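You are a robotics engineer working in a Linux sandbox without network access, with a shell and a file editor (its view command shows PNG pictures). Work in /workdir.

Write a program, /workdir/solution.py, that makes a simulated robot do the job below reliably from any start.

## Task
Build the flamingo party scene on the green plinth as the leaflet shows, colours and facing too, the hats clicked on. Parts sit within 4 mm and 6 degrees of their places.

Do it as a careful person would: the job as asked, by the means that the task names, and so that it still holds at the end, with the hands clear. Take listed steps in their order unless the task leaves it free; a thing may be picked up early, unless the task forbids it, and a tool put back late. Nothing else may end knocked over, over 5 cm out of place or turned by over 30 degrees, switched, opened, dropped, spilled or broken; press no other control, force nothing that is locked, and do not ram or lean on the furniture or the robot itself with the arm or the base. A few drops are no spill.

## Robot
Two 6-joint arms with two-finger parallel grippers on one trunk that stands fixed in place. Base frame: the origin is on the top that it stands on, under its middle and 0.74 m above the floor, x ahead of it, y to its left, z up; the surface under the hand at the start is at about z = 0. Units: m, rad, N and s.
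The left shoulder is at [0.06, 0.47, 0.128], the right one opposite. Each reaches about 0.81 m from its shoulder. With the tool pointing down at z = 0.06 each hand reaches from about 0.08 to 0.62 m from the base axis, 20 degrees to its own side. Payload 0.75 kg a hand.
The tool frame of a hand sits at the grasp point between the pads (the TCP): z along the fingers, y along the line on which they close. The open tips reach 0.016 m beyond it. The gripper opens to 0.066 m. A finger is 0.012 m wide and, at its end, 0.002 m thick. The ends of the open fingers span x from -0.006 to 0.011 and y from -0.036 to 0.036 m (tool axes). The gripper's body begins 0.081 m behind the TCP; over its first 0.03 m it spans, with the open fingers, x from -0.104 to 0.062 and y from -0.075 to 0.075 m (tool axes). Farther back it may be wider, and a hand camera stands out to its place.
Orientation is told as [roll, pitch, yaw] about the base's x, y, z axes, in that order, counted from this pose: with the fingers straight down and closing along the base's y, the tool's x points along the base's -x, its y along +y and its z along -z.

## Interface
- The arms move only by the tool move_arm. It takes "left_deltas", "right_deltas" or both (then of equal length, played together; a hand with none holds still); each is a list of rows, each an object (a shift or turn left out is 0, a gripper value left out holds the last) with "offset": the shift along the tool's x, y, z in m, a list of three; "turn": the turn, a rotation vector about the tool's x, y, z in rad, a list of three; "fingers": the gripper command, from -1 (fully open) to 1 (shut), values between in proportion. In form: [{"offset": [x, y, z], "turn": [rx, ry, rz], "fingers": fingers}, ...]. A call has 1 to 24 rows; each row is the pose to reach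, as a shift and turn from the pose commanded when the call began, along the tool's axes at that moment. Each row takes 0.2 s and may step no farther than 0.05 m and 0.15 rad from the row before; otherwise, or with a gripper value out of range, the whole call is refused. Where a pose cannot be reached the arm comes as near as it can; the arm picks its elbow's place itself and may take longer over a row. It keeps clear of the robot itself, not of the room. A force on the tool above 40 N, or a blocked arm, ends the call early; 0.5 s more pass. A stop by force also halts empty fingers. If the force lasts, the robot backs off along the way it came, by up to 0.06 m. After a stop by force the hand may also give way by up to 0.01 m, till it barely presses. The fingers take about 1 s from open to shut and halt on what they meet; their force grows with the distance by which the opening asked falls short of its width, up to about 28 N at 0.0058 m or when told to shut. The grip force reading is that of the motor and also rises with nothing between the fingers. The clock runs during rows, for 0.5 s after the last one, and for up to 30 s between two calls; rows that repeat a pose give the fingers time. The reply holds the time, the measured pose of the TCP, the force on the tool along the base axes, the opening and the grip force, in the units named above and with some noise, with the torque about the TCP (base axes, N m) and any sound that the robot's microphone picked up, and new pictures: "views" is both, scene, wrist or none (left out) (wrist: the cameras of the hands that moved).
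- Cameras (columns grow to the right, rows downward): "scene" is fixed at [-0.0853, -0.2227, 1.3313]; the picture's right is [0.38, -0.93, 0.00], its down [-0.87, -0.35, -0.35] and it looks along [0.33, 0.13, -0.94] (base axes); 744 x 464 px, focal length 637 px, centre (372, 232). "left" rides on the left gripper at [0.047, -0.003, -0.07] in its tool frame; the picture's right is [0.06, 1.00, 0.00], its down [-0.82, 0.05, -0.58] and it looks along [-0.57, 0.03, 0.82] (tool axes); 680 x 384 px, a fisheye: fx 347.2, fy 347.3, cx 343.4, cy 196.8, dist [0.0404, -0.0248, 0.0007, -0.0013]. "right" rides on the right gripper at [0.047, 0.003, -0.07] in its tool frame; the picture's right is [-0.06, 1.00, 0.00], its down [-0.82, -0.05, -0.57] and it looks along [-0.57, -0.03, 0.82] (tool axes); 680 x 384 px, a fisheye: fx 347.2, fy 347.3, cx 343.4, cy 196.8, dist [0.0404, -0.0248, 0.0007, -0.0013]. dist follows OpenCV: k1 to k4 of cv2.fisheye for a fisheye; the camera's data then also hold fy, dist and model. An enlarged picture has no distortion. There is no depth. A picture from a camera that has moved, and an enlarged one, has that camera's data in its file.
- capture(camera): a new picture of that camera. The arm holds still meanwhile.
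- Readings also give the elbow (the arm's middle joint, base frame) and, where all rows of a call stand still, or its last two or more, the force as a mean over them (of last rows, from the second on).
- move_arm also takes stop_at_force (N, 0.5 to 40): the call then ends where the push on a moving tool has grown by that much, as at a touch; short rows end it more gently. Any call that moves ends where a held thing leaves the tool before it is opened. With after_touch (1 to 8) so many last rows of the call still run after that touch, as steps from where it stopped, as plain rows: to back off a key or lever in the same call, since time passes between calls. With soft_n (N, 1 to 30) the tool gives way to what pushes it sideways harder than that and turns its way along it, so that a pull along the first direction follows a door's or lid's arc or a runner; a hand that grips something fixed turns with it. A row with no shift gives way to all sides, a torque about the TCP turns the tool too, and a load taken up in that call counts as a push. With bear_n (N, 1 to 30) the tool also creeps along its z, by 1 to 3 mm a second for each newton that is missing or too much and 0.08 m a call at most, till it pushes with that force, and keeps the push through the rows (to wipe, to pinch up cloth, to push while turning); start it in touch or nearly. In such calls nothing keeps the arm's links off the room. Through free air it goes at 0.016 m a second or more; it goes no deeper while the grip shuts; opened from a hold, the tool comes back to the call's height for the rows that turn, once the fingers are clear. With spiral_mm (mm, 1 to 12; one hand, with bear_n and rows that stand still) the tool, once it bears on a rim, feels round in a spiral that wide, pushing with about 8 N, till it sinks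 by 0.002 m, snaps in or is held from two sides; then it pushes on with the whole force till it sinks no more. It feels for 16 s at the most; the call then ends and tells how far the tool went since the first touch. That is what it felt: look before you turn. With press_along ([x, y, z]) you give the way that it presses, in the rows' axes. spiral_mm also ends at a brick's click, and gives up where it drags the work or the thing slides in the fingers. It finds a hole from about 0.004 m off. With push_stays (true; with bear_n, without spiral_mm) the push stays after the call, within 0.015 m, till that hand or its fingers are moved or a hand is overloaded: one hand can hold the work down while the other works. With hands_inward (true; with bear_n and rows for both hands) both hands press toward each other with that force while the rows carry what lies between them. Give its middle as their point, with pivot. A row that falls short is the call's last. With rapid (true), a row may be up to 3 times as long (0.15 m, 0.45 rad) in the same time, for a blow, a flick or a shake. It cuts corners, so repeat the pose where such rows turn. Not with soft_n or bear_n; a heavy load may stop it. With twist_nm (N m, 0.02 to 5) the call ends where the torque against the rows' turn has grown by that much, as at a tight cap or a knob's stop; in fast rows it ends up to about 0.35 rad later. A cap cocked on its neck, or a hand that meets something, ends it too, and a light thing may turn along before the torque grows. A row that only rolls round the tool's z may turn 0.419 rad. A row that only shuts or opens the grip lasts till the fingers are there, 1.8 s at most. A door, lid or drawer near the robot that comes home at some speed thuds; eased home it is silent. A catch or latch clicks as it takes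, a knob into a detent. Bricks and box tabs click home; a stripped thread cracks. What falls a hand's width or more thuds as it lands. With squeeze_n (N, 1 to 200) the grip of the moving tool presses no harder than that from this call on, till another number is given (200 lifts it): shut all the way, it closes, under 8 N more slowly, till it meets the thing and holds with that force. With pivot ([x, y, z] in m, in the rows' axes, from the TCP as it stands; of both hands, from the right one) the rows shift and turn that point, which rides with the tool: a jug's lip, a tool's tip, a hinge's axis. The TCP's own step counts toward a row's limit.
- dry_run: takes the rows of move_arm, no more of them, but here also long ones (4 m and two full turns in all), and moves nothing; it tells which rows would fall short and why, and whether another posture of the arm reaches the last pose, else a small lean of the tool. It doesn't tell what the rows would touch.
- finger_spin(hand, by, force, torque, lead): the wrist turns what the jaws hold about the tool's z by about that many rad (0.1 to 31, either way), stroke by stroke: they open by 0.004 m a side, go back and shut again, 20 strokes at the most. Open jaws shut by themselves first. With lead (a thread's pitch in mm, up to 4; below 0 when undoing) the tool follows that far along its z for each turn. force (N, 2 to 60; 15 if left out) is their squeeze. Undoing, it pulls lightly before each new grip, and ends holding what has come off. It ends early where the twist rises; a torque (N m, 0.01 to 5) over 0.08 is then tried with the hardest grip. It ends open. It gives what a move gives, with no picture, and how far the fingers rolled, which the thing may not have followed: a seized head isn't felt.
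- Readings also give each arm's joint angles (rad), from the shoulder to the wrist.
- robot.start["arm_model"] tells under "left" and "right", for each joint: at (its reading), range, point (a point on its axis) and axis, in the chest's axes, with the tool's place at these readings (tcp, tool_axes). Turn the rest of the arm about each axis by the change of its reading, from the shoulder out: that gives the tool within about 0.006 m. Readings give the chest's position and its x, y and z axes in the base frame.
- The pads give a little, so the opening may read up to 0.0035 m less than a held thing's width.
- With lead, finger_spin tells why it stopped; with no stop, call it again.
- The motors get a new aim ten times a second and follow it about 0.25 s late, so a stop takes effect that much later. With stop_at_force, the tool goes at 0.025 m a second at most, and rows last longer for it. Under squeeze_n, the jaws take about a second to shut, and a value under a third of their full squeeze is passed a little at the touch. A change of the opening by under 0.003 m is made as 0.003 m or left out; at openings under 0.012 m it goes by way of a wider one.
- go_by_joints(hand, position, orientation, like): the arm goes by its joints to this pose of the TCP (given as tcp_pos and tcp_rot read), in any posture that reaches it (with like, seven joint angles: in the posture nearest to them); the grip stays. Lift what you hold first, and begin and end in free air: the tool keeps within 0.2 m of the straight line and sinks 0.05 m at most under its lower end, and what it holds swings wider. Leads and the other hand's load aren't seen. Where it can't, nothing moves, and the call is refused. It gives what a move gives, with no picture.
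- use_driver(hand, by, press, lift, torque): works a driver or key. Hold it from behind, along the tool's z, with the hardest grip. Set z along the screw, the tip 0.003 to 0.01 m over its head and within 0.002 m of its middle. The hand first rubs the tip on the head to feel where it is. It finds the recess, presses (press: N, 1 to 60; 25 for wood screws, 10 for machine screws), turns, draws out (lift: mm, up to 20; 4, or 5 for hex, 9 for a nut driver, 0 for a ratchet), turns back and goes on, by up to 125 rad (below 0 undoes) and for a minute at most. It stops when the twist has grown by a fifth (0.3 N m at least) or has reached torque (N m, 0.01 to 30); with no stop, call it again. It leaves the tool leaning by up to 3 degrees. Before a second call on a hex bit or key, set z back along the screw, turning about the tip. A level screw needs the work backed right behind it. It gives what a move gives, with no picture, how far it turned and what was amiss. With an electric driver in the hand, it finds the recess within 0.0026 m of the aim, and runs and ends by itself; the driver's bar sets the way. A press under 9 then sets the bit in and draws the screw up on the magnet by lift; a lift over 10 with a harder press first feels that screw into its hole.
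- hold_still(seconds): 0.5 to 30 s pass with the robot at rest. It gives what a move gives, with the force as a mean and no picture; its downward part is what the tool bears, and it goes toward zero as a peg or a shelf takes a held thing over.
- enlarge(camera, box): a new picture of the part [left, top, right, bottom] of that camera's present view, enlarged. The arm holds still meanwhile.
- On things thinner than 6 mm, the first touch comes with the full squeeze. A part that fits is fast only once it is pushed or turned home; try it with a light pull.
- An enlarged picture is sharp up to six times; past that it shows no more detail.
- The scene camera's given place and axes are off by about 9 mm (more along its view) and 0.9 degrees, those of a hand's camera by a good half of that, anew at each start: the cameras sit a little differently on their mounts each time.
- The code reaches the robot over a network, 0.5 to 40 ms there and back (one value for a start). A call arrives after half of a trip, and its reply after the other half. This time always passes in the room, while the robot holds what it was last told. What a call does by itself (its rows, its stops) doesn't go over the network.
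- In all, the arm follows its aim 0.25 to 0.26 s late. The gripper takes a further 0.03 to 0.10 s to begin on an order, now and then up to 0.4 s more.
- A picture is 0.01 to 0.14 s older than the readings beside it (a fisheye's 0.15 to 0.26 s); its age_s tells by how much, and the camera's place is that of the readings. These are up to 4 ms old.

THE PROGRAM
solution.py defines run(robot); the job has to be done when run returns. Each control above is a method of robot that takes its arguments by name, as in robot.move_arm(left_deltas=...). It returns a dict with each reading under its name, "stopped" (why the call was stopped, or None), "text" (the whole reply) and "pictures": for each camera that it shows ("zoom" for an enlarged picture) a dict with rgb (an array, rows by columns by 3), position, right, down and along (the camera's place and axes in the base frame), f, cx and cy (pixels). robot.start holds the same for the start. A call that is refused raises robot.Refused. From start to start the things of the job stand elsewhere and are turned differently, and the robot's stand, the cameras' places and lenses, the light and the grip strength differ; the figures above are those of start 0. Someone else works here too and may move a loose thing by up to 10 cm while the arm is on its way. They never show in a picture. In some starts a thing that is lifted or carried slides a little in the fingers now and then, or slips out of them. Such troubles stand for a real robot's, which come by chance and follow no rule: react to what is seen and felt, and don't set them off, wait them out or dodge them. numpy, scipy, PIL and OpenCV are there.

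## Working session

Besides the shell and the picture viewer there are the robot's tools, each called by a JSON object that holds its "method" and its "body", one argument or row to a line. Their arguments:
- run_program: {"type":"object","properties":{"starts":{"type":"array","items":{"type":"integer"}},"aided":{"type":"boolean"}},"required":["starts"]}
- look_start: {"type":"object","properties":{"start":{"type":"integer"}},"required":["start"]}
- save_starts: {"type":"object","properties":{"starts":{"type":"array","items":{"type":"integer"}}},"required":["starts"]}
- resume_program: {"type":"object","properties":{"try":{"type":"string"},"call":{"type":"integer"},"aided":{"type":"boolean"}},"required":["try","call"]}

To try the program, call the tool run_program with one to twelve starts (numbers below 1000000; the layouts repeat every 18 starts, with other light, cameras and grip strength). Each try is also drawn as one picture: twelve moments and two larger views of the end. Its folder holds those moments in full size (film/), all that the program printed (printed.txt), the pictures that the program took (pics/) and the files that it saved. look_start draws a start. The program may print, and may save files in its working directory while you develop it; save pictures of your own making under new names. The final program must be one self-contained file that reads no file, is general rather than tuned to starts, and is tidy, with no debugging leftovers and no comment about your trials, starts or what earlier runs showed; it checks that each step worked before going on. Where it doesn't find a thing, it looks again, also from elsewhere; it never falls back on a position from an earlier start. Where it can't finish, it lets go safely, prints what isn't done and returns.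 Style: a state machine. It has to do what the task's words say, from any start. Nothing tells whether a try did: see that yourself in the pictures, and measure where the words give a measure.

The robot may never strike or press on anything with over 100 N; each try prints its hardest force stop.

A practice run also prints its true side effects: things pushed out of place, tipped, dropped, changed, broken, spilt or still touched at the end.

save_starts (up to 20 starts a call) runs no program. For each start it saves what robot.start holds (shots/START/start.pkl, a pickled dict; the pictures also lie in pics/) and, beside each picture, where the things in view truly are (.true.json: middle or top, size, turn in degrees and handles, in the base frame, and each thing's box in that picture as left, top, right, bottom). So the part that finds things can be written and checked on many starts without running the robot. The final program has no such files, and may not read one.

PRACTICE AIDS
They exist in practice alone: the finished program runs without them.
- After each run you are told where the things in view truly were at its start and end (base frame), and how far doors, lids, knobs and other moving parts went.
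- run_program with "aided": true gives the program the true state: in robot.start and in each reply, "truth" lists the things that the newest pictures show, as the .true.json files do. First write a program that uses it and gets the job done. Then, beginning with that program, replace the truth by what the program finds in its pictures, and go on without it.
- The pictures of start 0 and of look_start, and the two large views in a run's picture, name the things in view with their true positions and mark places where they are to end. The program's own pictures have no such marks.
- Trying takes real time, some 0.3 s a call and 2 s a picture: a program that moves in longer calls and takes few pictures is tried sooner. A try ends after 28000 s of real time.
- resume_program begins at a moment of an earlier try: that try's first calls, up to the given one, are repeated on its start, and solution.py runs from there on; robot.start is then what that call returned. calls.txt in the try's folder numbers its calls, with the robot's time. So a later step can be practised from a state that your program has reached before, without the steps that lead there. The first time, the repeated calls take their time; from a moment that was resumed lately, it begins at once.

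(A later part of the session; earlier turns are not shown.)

```bash
cd /workdir && cat src/i_planning.py src/d_arm.py
```

```text
# ---------------------------------------------------------------- planning

FREE = 14 * MM      # the room that a hand keeps in transit
LIFT = 20 * MM      # how far a part goes straight up from where it is taken
FOREARM_RADII = np.array([0.08, 0.05, 0.05, 0.05, 0.05])
RANDOM = np.random.default_rng(0)


@dataclass
class Hand:
    """An arm with its fingers so far open, carrying balls (in the tool frame) past obstacles."""
    arm: Arm
    obstacles: np.ndarray
    opening: float = OPEN
    load: np.ndarray = None

    def gaps(self, q, horizon=0.025):
        """The room around each ball of the hand and the forearm; none where the joints can't go."""
        q = np.atleast_2d(q)
        balls = hand_balls(round(self.opening, 3))
        room = np.full((len(q), len(balls) + 6), -1.0)
        able = joint_room(q - self.arm.offsets) > 0
        elbow, wrist, tool = forward(self.arm.side, q[able])
        centres = apply(self.arm.base @ tool, balls[:, :3])
        forearm = np.linspace(elbow, wrist, 6, axis=1)[:, :5]
        shoulder, radii = SHOULDERS[self.arm.side], balls[:, 3]
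        own = np.c_[off_line(centres[:, -25:-4], wrist[:, None], elbow[:, None]) - radii[-25:-4] - 0.04,
                    off_line(centres[:, ::3], shoulder * [1, 1, 0], shoulder * [1, 1, 0.9]) - radii[::3] - 0.108,
                    off_line(centres[:, -25:], shoulder, elbow[:, None]) - radii[-25:] - 0.066]
        others = gaps(self.arm.other.boxes(), centres, balls[:, 3] + 0.012, horizon)
        room[able] = np.c_[np.minimum(gaps(self.obstacles, centres, balls[:, 3], horizon), others),
                           gaps(np.r_[self.obstacles, self.arm.other.boxes()], forearm, FOREARM_RADII, horizon),
                           np.where(own.min(1, initial=1) > 0, horizon, -1)]
        return room

    def load_gaps(self, q, obstacles):
        if self.load is None:
            return np.full(len(q), 1.0)
        return gaps(obstacles, apply(self.arm.tool_at(q), self.load[:, :3]), self.load[:, 3]).min(1)

    def room(self, q):
        q = np.atleast_2d(q)
        return np.minimum(self.gaps(q).min(1), self.load_gaps(q, np.r_[self.obstacles, self.arm.other.boxes()]))

    def way_out(self, T, rise=0.0):
        """Joint angles from the tool pose straight up by the rise, then straight on into free air."""
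        ways, distances = [], np.arange(0, 0.22, 0.008)
        homeward = unit((SHOULDERS[self.arm.side] - T[:3, 3]) * [1, 1, 0])
        for direction in (Z, -T[:3, 2], unit(Z - T[:3, 2]), unit(Z + homeward)):
            shifts = np.outer(np.minimum(distances, rise), Z) + np.outer(np.maximum(distances - rise, 0), direction)
            q = self.arm.joints_for(shifted(T, shifts))
            room, load = self.gaps(q), self.load_gaps(q, self.obstacles)
            hand, fingers = room.min(1), room[:, :FINGER_BALLS].min(1)
            tight = np.minimum(hand, np.where(distances <= rise, 1, load))
            smooth = np.abs(np.diff(q, axis=0, prepend=q[:1])).max(1) < 0.2
            reached = np.logical_and.accumulate(smooth & (tight > np.clip(hand[0], -0.01, 2 * MM) - 1 * MM))
            free = reached & (np.minimum(fingers, load) > FREE + 3 * MM) & (distances > 0.03)
            cost = np.cumsum(np.exp(-tight.clip(0) / (4 * MM)) + 0.03) + 500 * (FREE + 3 * MM - hand).clip(0)
            ways += [(cost[end], q[:end + 1]) for end in np.flatnonzero(free)]
        return min(ways, key=lambda way: way[0])[1] if ways else None

    def passable(self, a, b):
        count = 3 + int(np.abs(b - a) @ [0.7, 0.7, 0.5, 0.25, 0.3, 0.12] / 0.014)
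        room = self.room(np.linspace(a, b, count))
        from_end = np.minimum(np.arange(count), np.arange(count)[::-1])
        return (room > np.minimum(FREE, min(room[0], room[-1]) - 2 * MM + 1.5 * MM * from_end))[1:-1].all()

    def route(self, start, goal):
        """Corners of a free path in joint space, found by lazy search among likely and random stops."""
        if self.passable(start, goal):
            return [goal]
        ends = np.array([start, goal])
        shifts = np.array([Z * h for h in (0.04, 0.09, 0.16)] + [(-0.06, 0, 0.05), (0, 0.06, 0.03), (0, -0.06, 0.03)])[:, None]
        stops = np.vstack([*self.arm.joints_for(shifted(self.arm.tool_at(ends), shifts)), rest_joints(self.arm),
                           *(q + [0, -back, 0, 0, 0, 0] for q in (start, goal, ends.mean(0)) for back in (0.25, 0.6))])
        nodes, verdicts = ends, {(0, 1): False}
        for _ in range(7):
            nodes = np.r_[nodes, stops[self.room(stops) > FREE]]
            lengths = (np.abs(nodes[:, None] - nodes) * [3, 3, 2, 1, 1, 1]).max(-1) + 0.3
            for _ in range(40):
                for edge in (edge for edge, good in verdicts.items() if not good):
                    lengths[edge] = lengths[edge[::-1]] = np.inf
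                before = dijkstra(lengths, indices=1, return_predecessors=True)[1]
                path = [0]
                while before[path[-1]] >= 0:
                    path.append(before[path[-1]])
                if path[-1] != 1:
                    break
                for edge in map(tuple, np.sort(np.c_[path[:-1], path[1:]])):
                    if edge not in verdicts:
                        verdicts[edge] = self.passable(*nodes[list(edge)])
                    if not verdicts[edge]:
                        break
                else:
                    return list(nodes[path[1:]])
            stops = np.r_[nodes[RANDOM.integers(len(nodes), size=12)] + RANDOM.normal(0, 0.25, (12, 6)),
                          np.repeat(ends, 5, 0) + RANDOM.normal(0, 0.12, (10, 6))]
        return None

    def go(self, goal, *then, hold=1):
        route = self.route(self.arm.q, goal)
        if route is None:
            raise Setback(f"the {self.arm.side} arm found no free path")
        self.arm.follow(*route, *then, hold=hold)


def rest_joints(arm):
    return arm.joints_for(pose(SHOULDERS[arm.side] * [1, 0.9, 0] + [0.17, 0, 0.3], FINGERS_DOWN))


def viewpoints(arm, obstacles, sights, screens, elevations, distances, whim):
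    """Two sets of joint angles from which the hand's camera sees the sights past the screens, from
    different sides. With some whim, other sides than the best get their turn."""
    side, elevation, distance, roll = combinations(np.arange(24), np.array(elevations) * DEG, distances, (0, -0.7, 0.7))
    azimuth = side * 15 * DEG
    q = arm.sighting(sights.mean(0), azimuth, elevation, distance, roll)
    able = np.flatnonzero(joint_room(q - arm.offsets) > 0.05)
    hand = Hand(arm, obstacles)
    able = able[hand.room(q[able]) > FREE + 4 * MM]
    q, rays = q[able], heading(azimuth, -elevation)[able]
    eyes = (arm.tool_at(q) @ arm.mount)[:, None, :3, 3]
    shown = 1 - hidden(np.r_[screens, arm.other.boxes()], eyes, sights + 3 * MM * unit(eyes - sights)).mean(1)
    cost = (6 * (1 - shown) + 4 * distance[able] + 0.3 * np.abs(roll[able]) + np.where(shown < 0.3, 50, 0)
            + RANDOM.normal(0, whim, 24)[side[able]]
            + 1.5 * np.abs(elevation[able] - elevations[0] * DEG) + 0.3 * np.exp(-joint_room(q) / 0.2))
    crossing = norm(np.cross(rays[:, None], rays), axis=-1)
    travel = 0.25 * np.abs(q[:, None] - q).max(-1)
    pairs = cost[:, None] + cost + travel + 0.12 * np.abs(q - arm.q).max(-1)[:, None] + 1.2 / (crossing + 0.05)
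    for _ in range(6):
        if not len(q) or pairs.min() > 40:
            break
        i, j = np.unravel_index(pairs.argmin(), pairs.shape)
        first = hand.route(arm.q, q[i])
        if first and hand.route(q[i], q[j]):
            return q[i], q[j]
        alike = np.abs(q - q[j if first else i]).max(1) < 0.25
        pairs[alike], pairs[:, alike] = np.inf, np.inf
    raise Setback(f"the {arm.side} hand found nowhere to look from")


@dataclass
class Grip:
    arm: Arm
    G: np.ndarray       # the tool's pose in the part's frame
    width: float
    opening: float
    cost: float = 0.0

    def hand(self, obstacles, shape=None):
        """The hand with open fingers, or with the part between them."""
        if shape is None:
            return Hand(self.arm, obstacles, self.opening)
        return Hand(self.arm, obstacles, self.width, np.c_[apply(inv(self.G), shape.balls[:, :3]), shape.balls[:, 3]])

    def works_at(self, T, shape, obstacles, rise=LIFT):
        """Whether the hand can come and go at the part's pose T, both with the part and without it."""
        empty = self.hand(np.r_[obstacles, moved(T, shape.boxes)])
        return (empty.way_out(T @ self.G) is not None
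                and self.hand(obstacles, shape).way_out(T @ self.G, rise) is not None)

    def easiest(self, poses, obstacles):
        """Those of the part's poses that the hand can reach, the easiest first."""
        effort = strain(self.hand(obstacles), poses @ self.G)
        return poses[effort.argsort()[:np.isfinite(effort).sum()]]


def strain(hand, T):
    """How awkward each tool pose is; infinite where the hand can't be."""
    q = hand.arm.joints_for(T.reshape(-1, 4, 4))
    room = hand.gaps(q, 0.016)
    spare = np.where(hand_balls(OPEN)[:, 2] > 0, 1.5 * MM, 4 * MM)
    cost = (0.4 * np.exp(-room[:, :len(spare)].clip(0) / spare).sum(1) + 2 * np.exp(-joint_room(q).clip(0) / 0.12)
            + 0.6 * (1 + T[..., 2, 2].ravel()) + 0.15 * np.abs(q[:, 5]) + 1.5 * np.exp((0.45 - q[:, 2]) / 0.3))
    return np.where(room.min(1) > 0, cost, np.inf).reshape(T.shape[:-2])


def seated_poses(goal, shape):
    turns = shape.turns or 24
    return goal @ turn(2, np.arange(turns) * 2 * np.pi / turns)


def grips(arm, shape, T, obstacles, goal=None, skew=0, spare=7):
    """The ways to hold a part that lies at T; given a goal, only those that can seat it there.
    The fingers come with so many mm to spare, turned askew by so many degrees."""
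    found = []
    for spot, width, spin, penalty in shape.holds:
        if skew and (spin is not None or width < 10):
            continue
        spins = np.arange(0, 360, 15) if spin is None else np.array([spin, spin + 180])
        width, tips = width * MM, (13, 10, 8, 6, 4.5, 3) if width > 10 else (13, 7, 4, 2.5)
        spin, tilt, tip = np.meshgrid(spins * DEG, np.arange(-110, 111, 10) * DEG, np.array(tips) * MM, indexing="ij")
        hold = pose(np.r_[0, spot] * MM) @ turn(2, spin)
        reach = pose(axes=FINGERS_DOWN) @ pose((tip - 16 * MM)[..., None] * Z - 2.5 * MM * X)
        G = hold @ turn(0, skew * DEG) @ turn(1, tilt) @ reach
        opening = width + (spare + abs(skew) / 15) * MM
        balls = hand_balls(round(opening if skew else width, 3))
        fits = gaps(shape.boxes, apply(G[0], balls[:, :3]), balls[:, 3], 0.002).min(-1) > -1 * MM
        level = np.abs((T @ G)[..., 2, 1])
        usable = fits & (level < min(level.min() + 0.3, 0.6)) & ((T @ G)[..., 2, 2] < 0.1)
        hand = Hand(arm, obstacles, opening)
        cost = np.full(spin.shape, np.inf)
        cost[usable] = strain(hand, T @ G[usable])
        cost += 2 * level + 0.25 * (13 - tip / MM) + penalty
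        if goal is not None:
            wanted = np.isfinite(cost).any(0)
            seating = strain(hand, seated_poses(goal, shape)[:, None, None] @ G[:1 + (shape.turns == 1), wanted])
            cost[:, wanted] += seating.min(0)
        found += [Grip(arm, G[i], width, opening, cost[i]) for i in zip(*np.nonzero(np.isfinite(cost)))]
    return found


def workable_grips(scene, part, arms, obstacles, **options):
    """The grips that the hand can reach and leave, the best first. After setbacks, others get their turn."""
    T = scene.grounded(part)
    found = [grip for arm in arms for grip in grips(arm, part.shape, T, obstacles, **options)]
    found.sort(key=lambda grip: grip.cost + RANDOM.normal(0, 0.25 * part.setbacks))
    return (grip for grip in found[:40] if grip.works_at(T, part.shape, obstacles))


def direct_grip(scene, part, arms, obstacles):
    """The best grip that takes the part from where it is to its seat, or None."""
    seats = seated_poses(scene.goal(part), part.shape)
    return next((grip for grip in workable_grips(scene, part, arms, obstacles, goal=seats[0])
                 for seat in grip.easiest(seats, obstacles)[:2]
                 if grip.works_at(seat, part.shape, obstacles, part.shape.depth + LIFT)), None)


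def any_grips(scene, part, arms, obstacles):
    """Grips that can lift the part: plain ones first, then askew, then with little room to spare."""
    for spare, skew in itertools.product((7, 4), (0, 25, -25, 45, -45, 60, -60)):
        yield from itertools.islice(workable_grips(scene, part, arms, obstacles, skew=skew, spare=spare), 2)


def laid_down(shape, G):
    """The part's turn when it rests on the table, under the hand that holds it."""
    if shape.turns == 0:
        down = heading(np.arctan2(G[1, 2], G[0, 2]), (13 if shape.kind == "hat" else -7) * DEG)
    else:
        down = np.sign(G[:3, 2]) * (np.arange(3) == np.abs(G[:3, 2]).argmax())
    return pose(axes=FINGERS_DOWN @ frame(down, G[:3, 0]).T)


def easiest_places(scene, part, grip):
    """For each way to turn the held part, the roomy place on the bare table that the hand reaches best."""
    T = laid_down(part.shape, grip.G) @ pose(-part.shape.heart)
    x, y = combinations(np.arange(0.12, 0.31, 0.04), np.arange(-0.32, 0.33, 0.04))
    low = apply(T, part.shape.corners)[:, 2].min()
    others = np.r_[scene.surroundings, scene.things(part)]
    for yaw in np.arange(0, 360, 30) * DEG:
        places = shifted(turn(2, yaw) @ T, np.c_[x, y, 0 * x - low])
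        balls = apply(places, part.shape.balls[:, :3])
        places = places[gaps(np.r_[scene.floors[1:], others], balls, part.shape.balls[:, 3]).min(1) > 0.025]
        room = gaps(others, places[:, :3, 3], horizon=0.1)
        effort = strain(grip.hand(scene.obstacles(part)), places @ grip.G) - 30 * room
        if np.isfinite(effort).any():
            yield effort.min(), places[effort.argmin()]


def better_place(scene, part, grip, arms):
    """Where to put the part down with this grip so that it is easy to take to its seat; or None."""
    obstacles, trials = scene.obstacles(part), []
    for effort, place in easiest_places(scene, part, grip):
        later = [g.cost for arm in arms for g in grips(arm, part.shape, place, obstacles, scene.goal(part))]
        trials.append((min(later, default=50) + 0.3 * effort, place))
    places = (place for _, place in sorted(trials, key=lambda trial: trial[0]))
    return next((place for place in places if grip.works_at(place, part.shape, obstacles)), None)


# -------------------------------------------------------------------- arms

class Arm:
    """One arm. Its joint angles q are the true ones: the readings plus calibrated offsets."""

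    def __init__(self, robot, side):
        self.robot, self.side, self.other = robot, side, None
        self.lens = robot.start["pictures"][side]
        self.given_mount = inv(forward(side, read_joints(robot.start, side))[2]) @ camera_pose(self.lens)
        self.mount, self.offsets, self.base = self.given_mount, np.zeros(6), np.eye(4)
        self.blind = np.zeros(self.lens["rgb"].shape[:2], "u1")
        self.gains = white_balance([self.lens["rgb"]])
        self.aim = None     # the commanded joint angles, while they are known
        self.heard_snap = False
        self.read(robot.start)

    @property
    def q(self):
        return self.reading + self.offsets

    @property
    def tool(self):
        return self.tool_at(self.q)

    def tool_at(self, q):
        return self.base @ forward(self.side, q)[2]

    def joints_for(self, T):
        return inverse(self.side, inv(self.base) @ T)

    def read(self, reply):
        self.reading = read_joints(reply, self.side)
        self.opening = reply[self.side + "_grip_width"]
        self.reply = reply

    def call(self, control, **arguments):
        try:
            reply = getattr(self.robot, control)(**arguments)
        except self.robot.Refused as refusal:
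            raise Setback(f"{control} was refused: {refusal}") from refusal
        self.read(reply)
        self.other.read(reply)
        self.heard_snap |= bool(re.search("heard:.*(snap|click)", reply["text"]))
        return reply

    def anchor(self):
        """Rows count from the commanded pose; this call makes that pose a known one."""
        aim = self.reading + friction_lag(self.side, self.reading, 0)
        T = forward(self.side, aim)[2]
        angles = Rotation.from_matrix(T[:3, :3] @ FINGERS_DOWN).as_euler("xyz")
        self.call("go_by_joints", hand=self.side, position=T[:3, 3].tolist(), orientation=angles.tolist(),
                  like=list(self.reply[self.side + "_joint angles"]))
        self.aim = aim

    def aim_for(self, q, way):
        return q - self.offsets + friction_lag(self.side, q, way)

    def steps(self, a, b, pace=1.0):
        """Aims from a to b, as far apart as rows may be."""
        for n in itertools.count(1):
            aims = np.linspace(a, b, n + 1)
            T = forward(self.side, aims)[2]
            shift, spin = norm(to_twist(inv(T[:-1]) @ T[1:]).reshape(-1, 2, 3), axis=2).max(0)
            if shift < 0.048 * pace and spin < 0.145 * pace:
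                return list(aims[1:])

    def move(self, twists, **options):
        """One call of rows, given as twists from the commanded pose."""
        rows = [{"offset": t[:3].tolist(), "turn": t[3:].tolist()} for t in twists]
        return self.call("move_arm", **{self.side + "_deltas": rows}, **options)

    def send(self, aims, **options):
        """Plays the aims as rows. If the arm is stopped on the way, the commanded poses are lost."""
        while len(aims):
            twists = to_twist(inv(forward(self.side, self.aim)[2]) @ forward(self.side, aims[:24])[2])
            count = np.argmax(np.r_[norm(twists[:, 3:], axis=1) > 2.4, True])
            self.aim = None
            reply = self.move(twists[:count], **options)
            if reply["stopped"] or "out of reach" in reply["text"]:
                self.other.aim = None
                raise Setback(f"the {self.side} arm was stopped: {reply['stopped'] or 'out of reach'}")
            self.aim, aims = aims[count - 1], aims[count:]

    def follow(self, *legs, pace=1.0, hold=1):
        """Moves through legs of joint angles, pausing after each so as not to cut the corner."""
        if self.aim is None:
            self.anchor()
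        aims, start = [self.aim], self.q
        for leg in map(np.atleast_2d, legs):
            for q in leg:
                aims += self.steps(aims[-1], self.aim_for(q, np.clip((q - start) / 0.005, -1, 1)), pace)
            aims, start = aims + aims[-1:], leg[-1]
        self.send(aims[1:-1] + aims[-1:] * hold)

    def grip(self, opening):
        """Opens the fingers so wide; 0 shuts them with all their force."""
        row = {"fingers": float(np.clip(1 - 2 * opening / OPEN, -1, 1))}
        self.call("move_arm", **{self.side + "_deltas": [row] * 2})

    def in_sight(self, points):
        """Whether points, given in the camera's frame, show beside the open fingers."""
        size = np.array(self.blind.shape[::-1])
        pixels = np.round(to_pixels(self.lens, points)).astype(int)
        within = pixels.clip(0, size - 1)
        return (pixels == within).all(-1) & (self.blind[within[..., 1], within[..., 0]] == 0)

    def look(self):
        return View(self, self.robot.capture(camera=self.side)["pictures"][self.side])

    def zoom(self, points):
        """An enlarged picture that holds the points."""
        pixels = to_pixels(self.lens, apply(inv(self.tool @ self.mount), points))
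        size = np.array(self.lens["rgb"].shape[1::-1])
        half = np.clip(np.ptp(pixels, axis=0).max() / 2, 57, size[1] / 2)
        middle = np.clip((pixels.min(0) + pixels.max(0)) / 2, half, size - half)
        frame_box = [int(v) for v in np.r_[middle - half, middle + half]]
        return View(self, self.robot.enlarge(camera=self.side, box=frame_box)["pictures"]["zoom"])

    def sighting(self, target, azimuth, elevation, distance, roll=0.0, above=0.25):
        """Joint angles from which the camera sees the target, so far above the picture's middle."""
        eye = pose(target - heading(azimuth, -elevation) * np.asarray(distance)[..., None])
        level = pose(axes=np.c_[Y, Z, X])
        camera = eye @ turn(2, azimuth) @ turn(1, elevation) @ level @ turn(2, roll) @ turn(0, -above)
        return self.joints_for(camera @ inv(self.mount))

    def boxes(self, q=None):
        """This arm as obstacles."""
        elbow, wrist, tool = forward(self.side, self.q if q is None else q)
        shoulder = SHOULDERS[self.side]
        return np.vstack([capsule(shoulder * [1, 1, 0], shoulder, 0.07), capsule(shoulder, elbow, 0.06),
                          capsule(elbow, wrist, 0.045), moved(self.base @ tool, hand_boxes(self.opening))])
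```

```bash
cd /workdir && cat src/f_shapes.py src/g_seeing.py
```

```text
# ------------------------------------------------------------ the kit's parts
# A part's frame: origin in the middle of its foot, z up along it; flat parts lie in its yz plane.
# Measures are given in mm. The paint "own" stands for the part's colour.

@dataclass
class Piece:
    """A convex solid: its corners, its paint, and the obstacle that it makes."""
    corners: np.ndarray
    paint: str
    box: np.ndarray


def lathed(profile, paint="own", y=0):
    """A piece turned from (height, radius) pairs."""
    height, radius = np.array(profile).T * MM
    rings = heading(np.arange(20) * 18 * DEG) * radius[:, None, None] + height[:, None, None] * Z + y * MM * Y
    length = np.ptp(height)
    rounding = min(radius.max() if length > 1.5 * radius.max() else 0.6 * radius.max(), length / 2)
    half = np.array([radius.max(), radius.max(), length / 2]) - rounding
    return Piece(rings.reshape(-1, 3), paint, box(pose((0, y * MM, height.min() + length / 2)), half, rounding))


def cut(outline, paint="own", thickness=4):
    """A piece cut from a board along an outline of (y, z) pairs."""
    outline = np.array(outline, "f4")
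    corners = np.array([(x, *point) for x in (-thickness / 2, thickness / 2) for point in outline]) * MM
    middle, size, angle = cv2.minAreaRect(outline)
    T = pose(np.r_[0, middle] * MM) @ turn(0, angle * DEG)
    return Piece(corners, paint, box(T, np.r_[thickness, size] / 2 * MM))


def oblong(left, right, bottom, top):
    return [(left, bottom), (right, bottom), (right, top), (left, top)]


def oval(y, z, half_width, half_height):
    return heading(np.arange(24) * 15 * DEG)[:, :2] * (half_width, half_height) + (y, z)


def strip(a, b, width):
    side = unit(np.subtract(b, a)[::-1] * (1, -1)) * width / 2
    return [a + side, b + side, b - side, a - side]


@dataclass
class Shape:
    kind: str
    pieces: list
    heart: tuple    # the middle of its thickest coloured stretch (y, z), and the radius there
    marks: list     # points that show a paint: position, the way that they face or 0, paint
    holds: list     # where the fingers may close: place (y, z), width, turn about z or None for any, cost
    turns: int      # how many turns about z leave it alike; 0 for all
    play: tuple     # how far off along x and y its foot still enters its seat
    depth: float = 14

    def __post_init__(self):
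        self.girth, self.heart = self.heart[2] * MM, np.r_[0, self.heart[:2]] * MM
        self.depth, self.play = self.depth * MM, np.array(self.play) * MM
        self.boxes = np.vstack([piece.box for piece in self.pieces])
        self.corners = np.vstack([piece.corners for piece in self.pieces])
        self.starts = np.cumsum([len(piece.corners) for piece in self.pieces])[:-1]
        self.height = self.corners[:, 2].max()
        self.span = self.corners[self.corners[:, 2] < 0.5 * MM, 1].max()
        self.balls = np.vstack([balls_of(row) for row in self.boxes])
        self.mark_points, self.mark_normals = (np.array([np.broadcast_to(m[k], 3) for m in self.marks]) for k in (0, 1))
        self.mark_points = self.mark_points * MM


def balls_of(row):
    """Balls (x, y, z, radius) that fill a rounded box."""
    radius = row[15] + row[12:15].min()
    core = row[12:15] - row[12:15].min()
    spacing = max(5 * MM, core.max() / 6)
    points = np.stack(combinations(*(np.linspace(-h, h, 1 + int(np.ceil(2 * h / spacing - 0.2))) * (h > 0.5 * MM)
                                     for h in core)), -1)
    return np.c_[points @ row[3:12].reshape(3, 3).T + row[:3], np.full(len(points), radius)]


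def balloon(kind, length):
    neck = length - 28.5
    head = [(2, 2.5), (5.8, 6.4), (11.2, 9.3), (17.1, 10.3), (22.2, 9.6), (26.8, 6.4), (28.3, 2.5)]
    pieces = [lathed([(0, 1.45), (1.6, 2.5), (neck, 2.5)], "wood"), lathed([(neck, 3.4), (neck + 2, 2.4)]),
              lathed([(neck + height, radius) for height, radius in head])]
    marks = [((0, 0, neck + height), 0, "own") for height in (3, 7, 17, 25)]
    marks += [((0, 0, height), 0, "wood") for height in np.linspace(4, neck - 4, 5)]
    holds = [((0, neck + 17), 20.5, None, 0)] + [((0, height), 5, None, 2) for height in (neck - 10, neck - 22, 10)]
    return Shape(kind, pieces, (0, neck + 17, 10), marks, holds, 0, (1.1, 1.1))


def flamingo(scale):
    """The flamingo looks along y. Its last piece is the peg for the hat."""
    def drawn(*points):
        return (np.array(points) - (0, 14)) * scale + (0, 14)

    body = oval(0, 0, 20, 12.5) @ turn(2, -8 * DEG)[:2, :2] + (-2, 62)
    legs = [[(y, 14), (y + 1, 32), (y, 51)] for y in (-7, 3)]
    neck = [(14, 65), (19.6, 72), (18.8, 79), (12.6, 87), (10.2, 94), (11.3, 102)]
    outlines = [body, oval(14, 103, 6.6, 6.6), [(-29.3, 53), (-17, 54.2), (-21.5, 64.5)]]
    outlines += [strip(a, b, width) for line, width in zip(legs + [neck], (4.1, 4.1, 7)) for a, b in zip(line, line[1:])]
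    y, crown = drawn((14.9, 110))[0]
    pieces = [cut(oblong(-15, 15, 0, 16))] + [cut(drawn(*outline)) for outline in outlines]
    pieces += [cut(drawn((19, 99), (29, 94), (29.5, 101), (25.5, 106), (20, 107)), None),
               lathed([(crown - 0.5, 2), (crown + 6.4, 2), (crown + 7.5, 1.3), (crown + 8, 0.3)], "wood", y)]
    spots = drawn((13, 61), (-23, 57), (-2, 52), *neck[1:], *((y, z) for y in (-6.5, 3.5) for z in (25, 38)))
    holds = [(spot, 4, 90, cost) for spot, cost in zip(drawn((-2, 62), (18, 76), (13, 100)), (0, 1.5, 2))]
    return Shape("flamingo", pieces, (*holds[0][0], 8), [((0, *spot), 0, "own") for spot in spots], holds, 1, (0.4, 0.6))


def bunch():
    rounds = [(-16, 25), (-6, 23.5), (6, 23.5), (16, 25), (-8, 35.1), (8, 35.1)]
    pieces = [cut(oblong(-15, 15, 0, 16))] + [cut(oval(*middle, 8, 8.8)) for middle in rounds]
    marks = [((0, y, z), 0, "own") for y, z in ((-21, 23), (21, 23), (-10, 40), (10, 40), (0, 27), (-8, 18), (8, 18))]
    return Shape("bunch", pieces, (0, 27, 8), marks, [((0, 31), 4, 90, 0), ((0, 23.5), 48, 0, 4)], 1, (0.4, 0.6))


def present():
    corners = [(x * a, y * b, 13.75 + z * c) for x, y, z in itertools.product((-1, 1), repeat=3)
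               for a, b, c in np.array([8, 8, 13.75]) - 0.6 * (1 - np.eye(3))]
    pieces = [Piece(np.array(corners) * MM, "own", box(pose(14 * MM * Z), np.array([8, 8, 14]) * MM))]
    marks = [((0, 0, 28), Z, "white"), ((0, 0, 0), -Z, "own")]
    for normal in (X, Y, -X, -Y):
        marks += [(8 * normal + 23 * Z, normal, "white"), (8 * normal + 5 * Z, normal, "own")]
        marks += [(8 * normal + 5 * np.cross(normal, Z) + height * Z, normal, "own") for height in (3, 25)]
    return Shape("present", pieces, (0, 13, 8), marks, [((0, 22), 16, 0, 0), ((0, 22), 16, 90, 0)], 4, (0.75, 0.75))


def hat():
    pieces = [lathed([(0, 8), (9.4, 8)]), lathed([(9.4, 7.5), (14, 5.76)]), lathed([(14, 5.76), (25.5, 1.4)]),
              lathed([(25.3, 1.5), (26.7, 2.85), (29.1, 2.85), (31, 0.7)], "white")]
    marks = [((0, 0, height), 0, "own") for height in (1, 8, 15, 19, 22)] + [((0, 0, 28), 0, "white")]
    return Shape("hat", pieces, (0, 7, 7), marks, [((0, 5), 16, None, 0)], 0, (1.0, 1.0), 8)


def backdrop():
    pieces = [cut(oblong(-50, 50, 0, 14), "pale"), cut(oblong(-65, 65, 14, 166), "pale")]
    marks = [((0, y, z), 0, "pale") for y in (-61, 0, 61) for z in (19, 100, 162)]
    return Shape("backdrop", pieces, (0, 90, 30), marks, [((y, 140), 4, 90, abs(y) / 20) for y in (-35, 0, 35)], 1, (0.4, 0.5))


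@dataclass(eq=False)
class Part:
    colour: str
    shape: Shape
    seat: np.ndarray        # the mouth of its seat, on the plinth or on its bearer
    bearer: "Part" = None
    T: np.ndarray = None    # where it was last seen
    seated: bool = False
    lost_at: np.ndarray = None
    setbacks: float = 0
    trouble: str = "its turn did not come"

    def __str__(self):
        return f"{self.colour} {self.shape.kind}"

    @property
    def heart(self):
        return apply(self.T, self.shape.heart)[0]

    def lose(self):
        if self.T is not None:
            self.lost_at, self.T, self.seated = self.heart, None, False

    def paint(self, name):
        return self.colour if name == "own" else name


def kit():
    """The parts in the leaflet's order."""
    def seat(spot, angle=0):
        return pose((*spot[:2], 0)) @ turn(2, angle * DEG)

    short, tall = balloon("short balloon", 74), balloon("tall balloon", 113)
    flamingos = [Part("pink", flamingo(1), seat(SLOTS[3], 180)), Part("orange", flamingo(0.88), seat(SLOTS[4]))]
    return ([Part(colour, present(), seat(slot)) for colour, slot in zip(("teal", "blue"), SLOTS[6:])]
            + [Part(colour, bunch(), seat(SLOTS[i])) for colour, i in (("pink", 2), ("yellow", 0), ("purple", 1))]
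            + [Part(colour, short, seat(HOLES[i]))
               for colour, i in (("pink", 1), ("yellow", 2), ("orange", 0), ("purple", 3))]
            + flamingos
            + [Part(colour, hat(), pose(bearer.shape.corners[-20:].mean(0)), bearer)
               for colour, bearer in zip(("yellow", "teal"), flamingos)]
            + [Part(colour, tall, seat(HOLES[i]))
               for colour, i in (("purple", 5), ("yellow", 4), ("orange", 6), ("pink", 7))]
            + [Part("pale", backdrop(), seat(SLOTS[5]))])


# ------------------------------------------------------------- seeing the parts

def outline(shape, T, view, spacing):
    """Points on the shape's outline in the view, the way that it runs there, and their pieces."""
    corners = apply(T, shape.corners)
    pixels = view.project(corners).astype("f4")
    hulls = [cv2.convexHull(flat, returnPoints=False)[:, 0] + start
             for flat, start in zip(np.split(pixels, shape.starts), np.r_[0, shape.starts])]
    a, b = np.concatenate(hulls), np.concatenate([np.roll(hull, -1) for hull in hulls])
    owner = np.repeat(np.arange(len(hulls)), [len(hull) for hull in hulls])
    lengths = norm(pixels[b] - pixels[a], axis=1) + 1e-6
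    normals = (pixels[b] - pixels[a])[:, ::-1] * [1, -1] / lengths[:, None]
    ends = np.cumsum(lengths)
    stations = np.arange(0, ends[-1], max(spacing, ends[-1] / 400))
    edge = np.searchsorted(ends, stations)
    share = ((ends[edge] - stations) / lengths[edge])[:, None]
    points = share * corners[a[edge]] + (1 - share) * corners[b[edge]]
    beside = share * pixels[a[edge]] + (1 - share) * pixels[b[edge]] + 1.5 * normals[edge]
    beyond = beside @ normals.T - np.sum(pixels[a] * normals, 1)
    free = (np.maximum.reduceat(beyond, np.flatnonzero(np.diff(owner, prepend=-1)), axis=1) > 0).all(1)
    return points[free], unit(corners[b] - corners[a])[edge[free]], owner[edge[free]]


def find_edges(part, T, view, obstacles, reach):
    """Looks across the outline for the part's edges. Gives the outline's points, the normals of the
    planes of sight through them, how far along these the edges lie, how clear they are, and the count."""
    size = view.pixel_size(apply(T, part.shape.heart)[0])
    points, tangents, owner = outline(part.shape, T, view, max(1.2 * MM / size, 2.5))
    wanted = np.array([bit(part.paint(p.paint)) if p.paint else 0 for p in part.shape.pieces])[owner]
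    rays = unit(points - view.eye)
    planes = unit(np.cross(tangents, rays))
    keep = (wanted > 0) & view.sees(points - 3 * MM * rays, obstacles)
    points, tangents, planes, wanted = points[keep], tangents[keep], planes[keep], wanted[keep]
    pixels, normals = image_normals(view, points, tangents, planes)
    scale = np.sum((view.project(points + 1e-4 * planes) - pixels) * normals, 1) / 1e-4
    reach = int(np.clip(np.ceil(reach / size), 2, 30))
    steps, colours = scan_lines(view, pixels, normals, reach)
    slope = 2 * norm(ndimage.gaussian_filter1d(colours, 1.5, axis=1, order=1), axis=2)
    painted = paints_of(colours) & wanted[:, None] > 0
    within, without = np.roll(painted, 3, 1) | np.roll(painted, 5, 1), np.roll(painted, -4, 1)
    score = np.sqrt(slope) * within * np.where(without, 0.25, 1) * np.exp(-0.5 * (steps / reach) ** 2)
    score *= (slope >= np.roll(slope, 1, 1)) & (slope >= np.roll(slope, -1, 1)) & (slope > 4)
    shift, i, _ = strongest(steps, slope, score)
    n = np.arange(len(i))
    good = score[n, i] > np.where(wanted & (bit("wood") | bit("pale")), 0.3, 1.5)
    clarity = np.where(without[n, i], np.minimum(slope[n, i] / 20, 1), 1)
    return points[good], planes[good], (shift / scale)[good], clarity[good], len(points)


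@dataclass
class Fit:
    T: np.ndarray
    doubt: np.ndarray   # covariance of a shift and a turn about the part's heart, in base axes
    support: float      # the share of the outline that lies on edges
    shifts: np.ndarray  # how far off the part appears in each view


def fit_outline(part, T, views, obstacles, reaches=(5, 3, 1.5), slack=(6 * MM, 0.15)):
    """Moves the part till its outline lies on the views' edges. Each view may be off by its play."""
    prior = np.diag(np.repeat(slack, 3) ** -2.0)
    moved_by, view_shifts = np.zeros(6), np.zeros((len(views), 3))
    for reach in reaches:
        pivot = apply(T, part.shape.heart)[0]
        found = [find_edges(part, shifted(T, shift), view, obstacles, reach * MM)
                 for view, shift in zip(views, view_shifts)]
        which = np.repeat(np.arange(len(views)), [len(f[0]) for f in found])
        points, planes, distances, clarity = (np.concatenate([f[k] for f in found]) for k in range(4))
        noise = np.array([0.15 * MM + 0.5 * view.pixel_size(pivot) for view in views])[which]
        J = np.zeros((len(points), len(views) + 2, 3))
        J[:, 0], J[:, 1] = planes, np.cross(points - pivot, planes)
        J[np.arange(len(points)), which + 2] = planes
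        J = J.reshape(len(points), 3 * len(views) + 6)
        stiffness = block_diag(prior, *(np.eye(3) / view.play ** 2 for view in views))
        now, step = np.r_[moved_by, view_shifts.ravel()], np.zeros(J.shape[1])
        for leniency in (0.5, 0.25, 0.12, 0.06, 0.0):
            spread = noise + leniency * reach * MM
            weights = 0.3 * clarity / (noise ** 2 * (1 + ((distances - J @ step) / spread) ** 2) ** 2)
            information = (J.T * weights) @ J + stiffness
            step = np.linalg.solve(information, J.T @ (weights * distances) - stiffness @ now)
        T = pose(pivot) @ from_twist(step[:6]) @ pose(-pivot) @ T
        moved_by, view_shifts = moved_by + step[:6], view_shifts + step[6:].reshape(-1, 3)
    on_edges = clarity @ (np.abs(distances - J @ step) < 2 * noise)
    return Fit(T, inv(information)[:6, :6], on_edges / (10 + sum(f[4] for f in found)), view_shifts)


def fit_in_hand(part, tool, views, obstacles):
    """Fits a held part. If it isn't where it was taken, it may have slid or swung between the fingers."""
    best = fit_outline(part, part.T, views, obstacles, (7, 5, 3, 1.5, 0.7))
    pads = tool @ pose(8 * MM * Z)
    for swing, slide in itertools.product((0, 0.15, -0.15, 0.3, -0.3, 0.5, -0.5), (0, 7 * MM)):
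        if best.support > 0.6:
            break
        T = shifted(pads @ turn(1, swing) @ inv(pads) @ part.T, -slide * Z)
        fit = fit_outline(part, T, views, obstacles, (7, 5, 3, 1.5, 0.7))
        best = fit if fit.support > best.support + 0.02 else best
    return best


def likeness(part, poses, views, obstacles):
    """For each pose, the share of the part's marks that show their paint."""
    shape = part.shape
    points, normals = apply(poses, shape.mark_points), shape.mark_normals @ np.swapaxes(poses[..., :3, :3], -1, -2)
    wanted = np.array([bit(part.paint(mark[2])) for mark in shape.marks])
    hits, looks = 0.5, 1.0
    for view in views:
        facing = np.sum(normals * unit(view.eye - points), -1)
        shown = ((facing > 0.35) | (facing == 0)) & view.sees(points, obstacles)
        hits = hits + (shown & (view.lookup(points, view.paints) & wanted > 0)).sum(-1)
        looks = looks + shown.sum(-1)
    return hits / looks


def find_spots(colour, views, obstacles):
    """The middles of thick things of the colour, the thickest first."""
    points, depths = [np.zeros((0, 3))], []
    for view in views:
        ribbon = int(view.lens["f"] / (34 if colour in ("teal", "blue") else 70)) | 1
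        mask = cv2.medianBlur((view.paints & bit(colour) > 0).astype("u1"), 3)
        mask = cv2.morphologyEx(mask, cv2.MORPH_CLOSE, np.ones((ribbon, ribbon)))
        cv2.drawContours(mask, cv2.findContours(mask, cv2.RETR_EXTERNAL, cv2.CHAIN_APPROX_SIMPLE)[0], -1, 1, -1)
        depth = cv2.GaussianBlur(cv2.distanceTransform(mask, cv2.DIST_L2, 3), (5, 5), 0)
        depths.append(depth)
        peaks = ((depth > 2) & (depth == cv2.dilate(depth, np.ones((15, 15))))).astype("u1")
        for pixel in cv2.connectedComponentsWithStats(peaks)[3][1:]:
            line = view.at_height(pixel, np.arange(0.004, 0.135, 0.002)[:, None])
            radius = depth[int(pixel[1]), int(pixel[0])] * view.pixel_size(line)
            points.append(line[(radius > 2.5 * MM) & (radius < 16 * MM) & (norm(line - view.eye, axis=1) < 0.6)])
    points = np.concatenate(points)
    points = points[gaps(obstacles, points) > 1 * MM]

    def thickness(places):
        total, seen, count = 0.0, 0, 0.5
        for view, depth in zip(views, depths):
            shown = view.covers(places) & (norm(places - view.eye, axis=-1) < 0.55)
            radius = np.minimum(view.lookup(places, depth) * view.pixel_size(places), 11 * MM) * shown
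            total, seen, count = total + radius, seen + (radius > 1.5 * MM), count + shown
        return total / count * (seen >= 2)

    spots, scores = [], thickness(points)
    nudges = np.stack(combinations(*[np.arange(-4, 5, 2) * MM] * 3), -1)
    while len(spots) < 22 and scores.max(initial=0) > 1.8 * MM:
        start = points[scores.argmax()]
        around = thickness(start + nudges)
        weights = np.maximum(around - 0.85 * around.max(), 0)
        spots.append(start + weights @ nudges / weights.sum())
        scores[norm(points - start, axis=1) < 19 * MM] = 0
    return spots


def resting_poses(shape, spot):
    """The ways that a part may stand or lie with its heart at the spot."""
    if shape.turns == 0:
        count = 72 if shape.height > 0.05 else 24
        yaw, lean, roll = combinations(np.arange(count) * 360 / count, (60, 72, 82, 92, 103), 0)
        yaw, lean, roll = np.r_[0, yaw], np.r_[0, lean], np.r_[0, roll]
    else:
        ways = ((0, 0), (180, 0), (90, 0)) if shape.turns == 4 else ((0, 0), (90, 0), (-90, 0), (65, 0), (-65, 0))
        yaw, way = combinations(np.arange(0, 360, 10), np.arange(len(ways)))
        lean, roll = np.array(ways)[way].T
    return pose(spot) @ turn(2, yaw * DEG) @ turn(1, lean * DEG) @ turn(2, roll * DEG) @ pose(-shape.heart)


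def shows_text(T, views):
    """Whether the backdrop's front, at the pose T, has the lettering on it."""
    y, z = combinations(np.arange(-34, 35), np.arange(137, 157))
    patch = apply(T, np.c_[0 * y - 2, y, z] * MM)
    facing = [view for view in views if view.covers(patch).all()]
    if not facing:
        return True
    view = max(facing, key=lambda v: abs(unit(v.eye - patch[0]) @ T[:3, 0]) / v.pixel_size(patch[0]))
    dark, usual = np.percentile(view.sample(view.project(patch))[:, 1], (4, 70))
    return (dark < 0.82 * usual) == ((view.eye - patch[0]) @ T[:3, 0] < 0)
```

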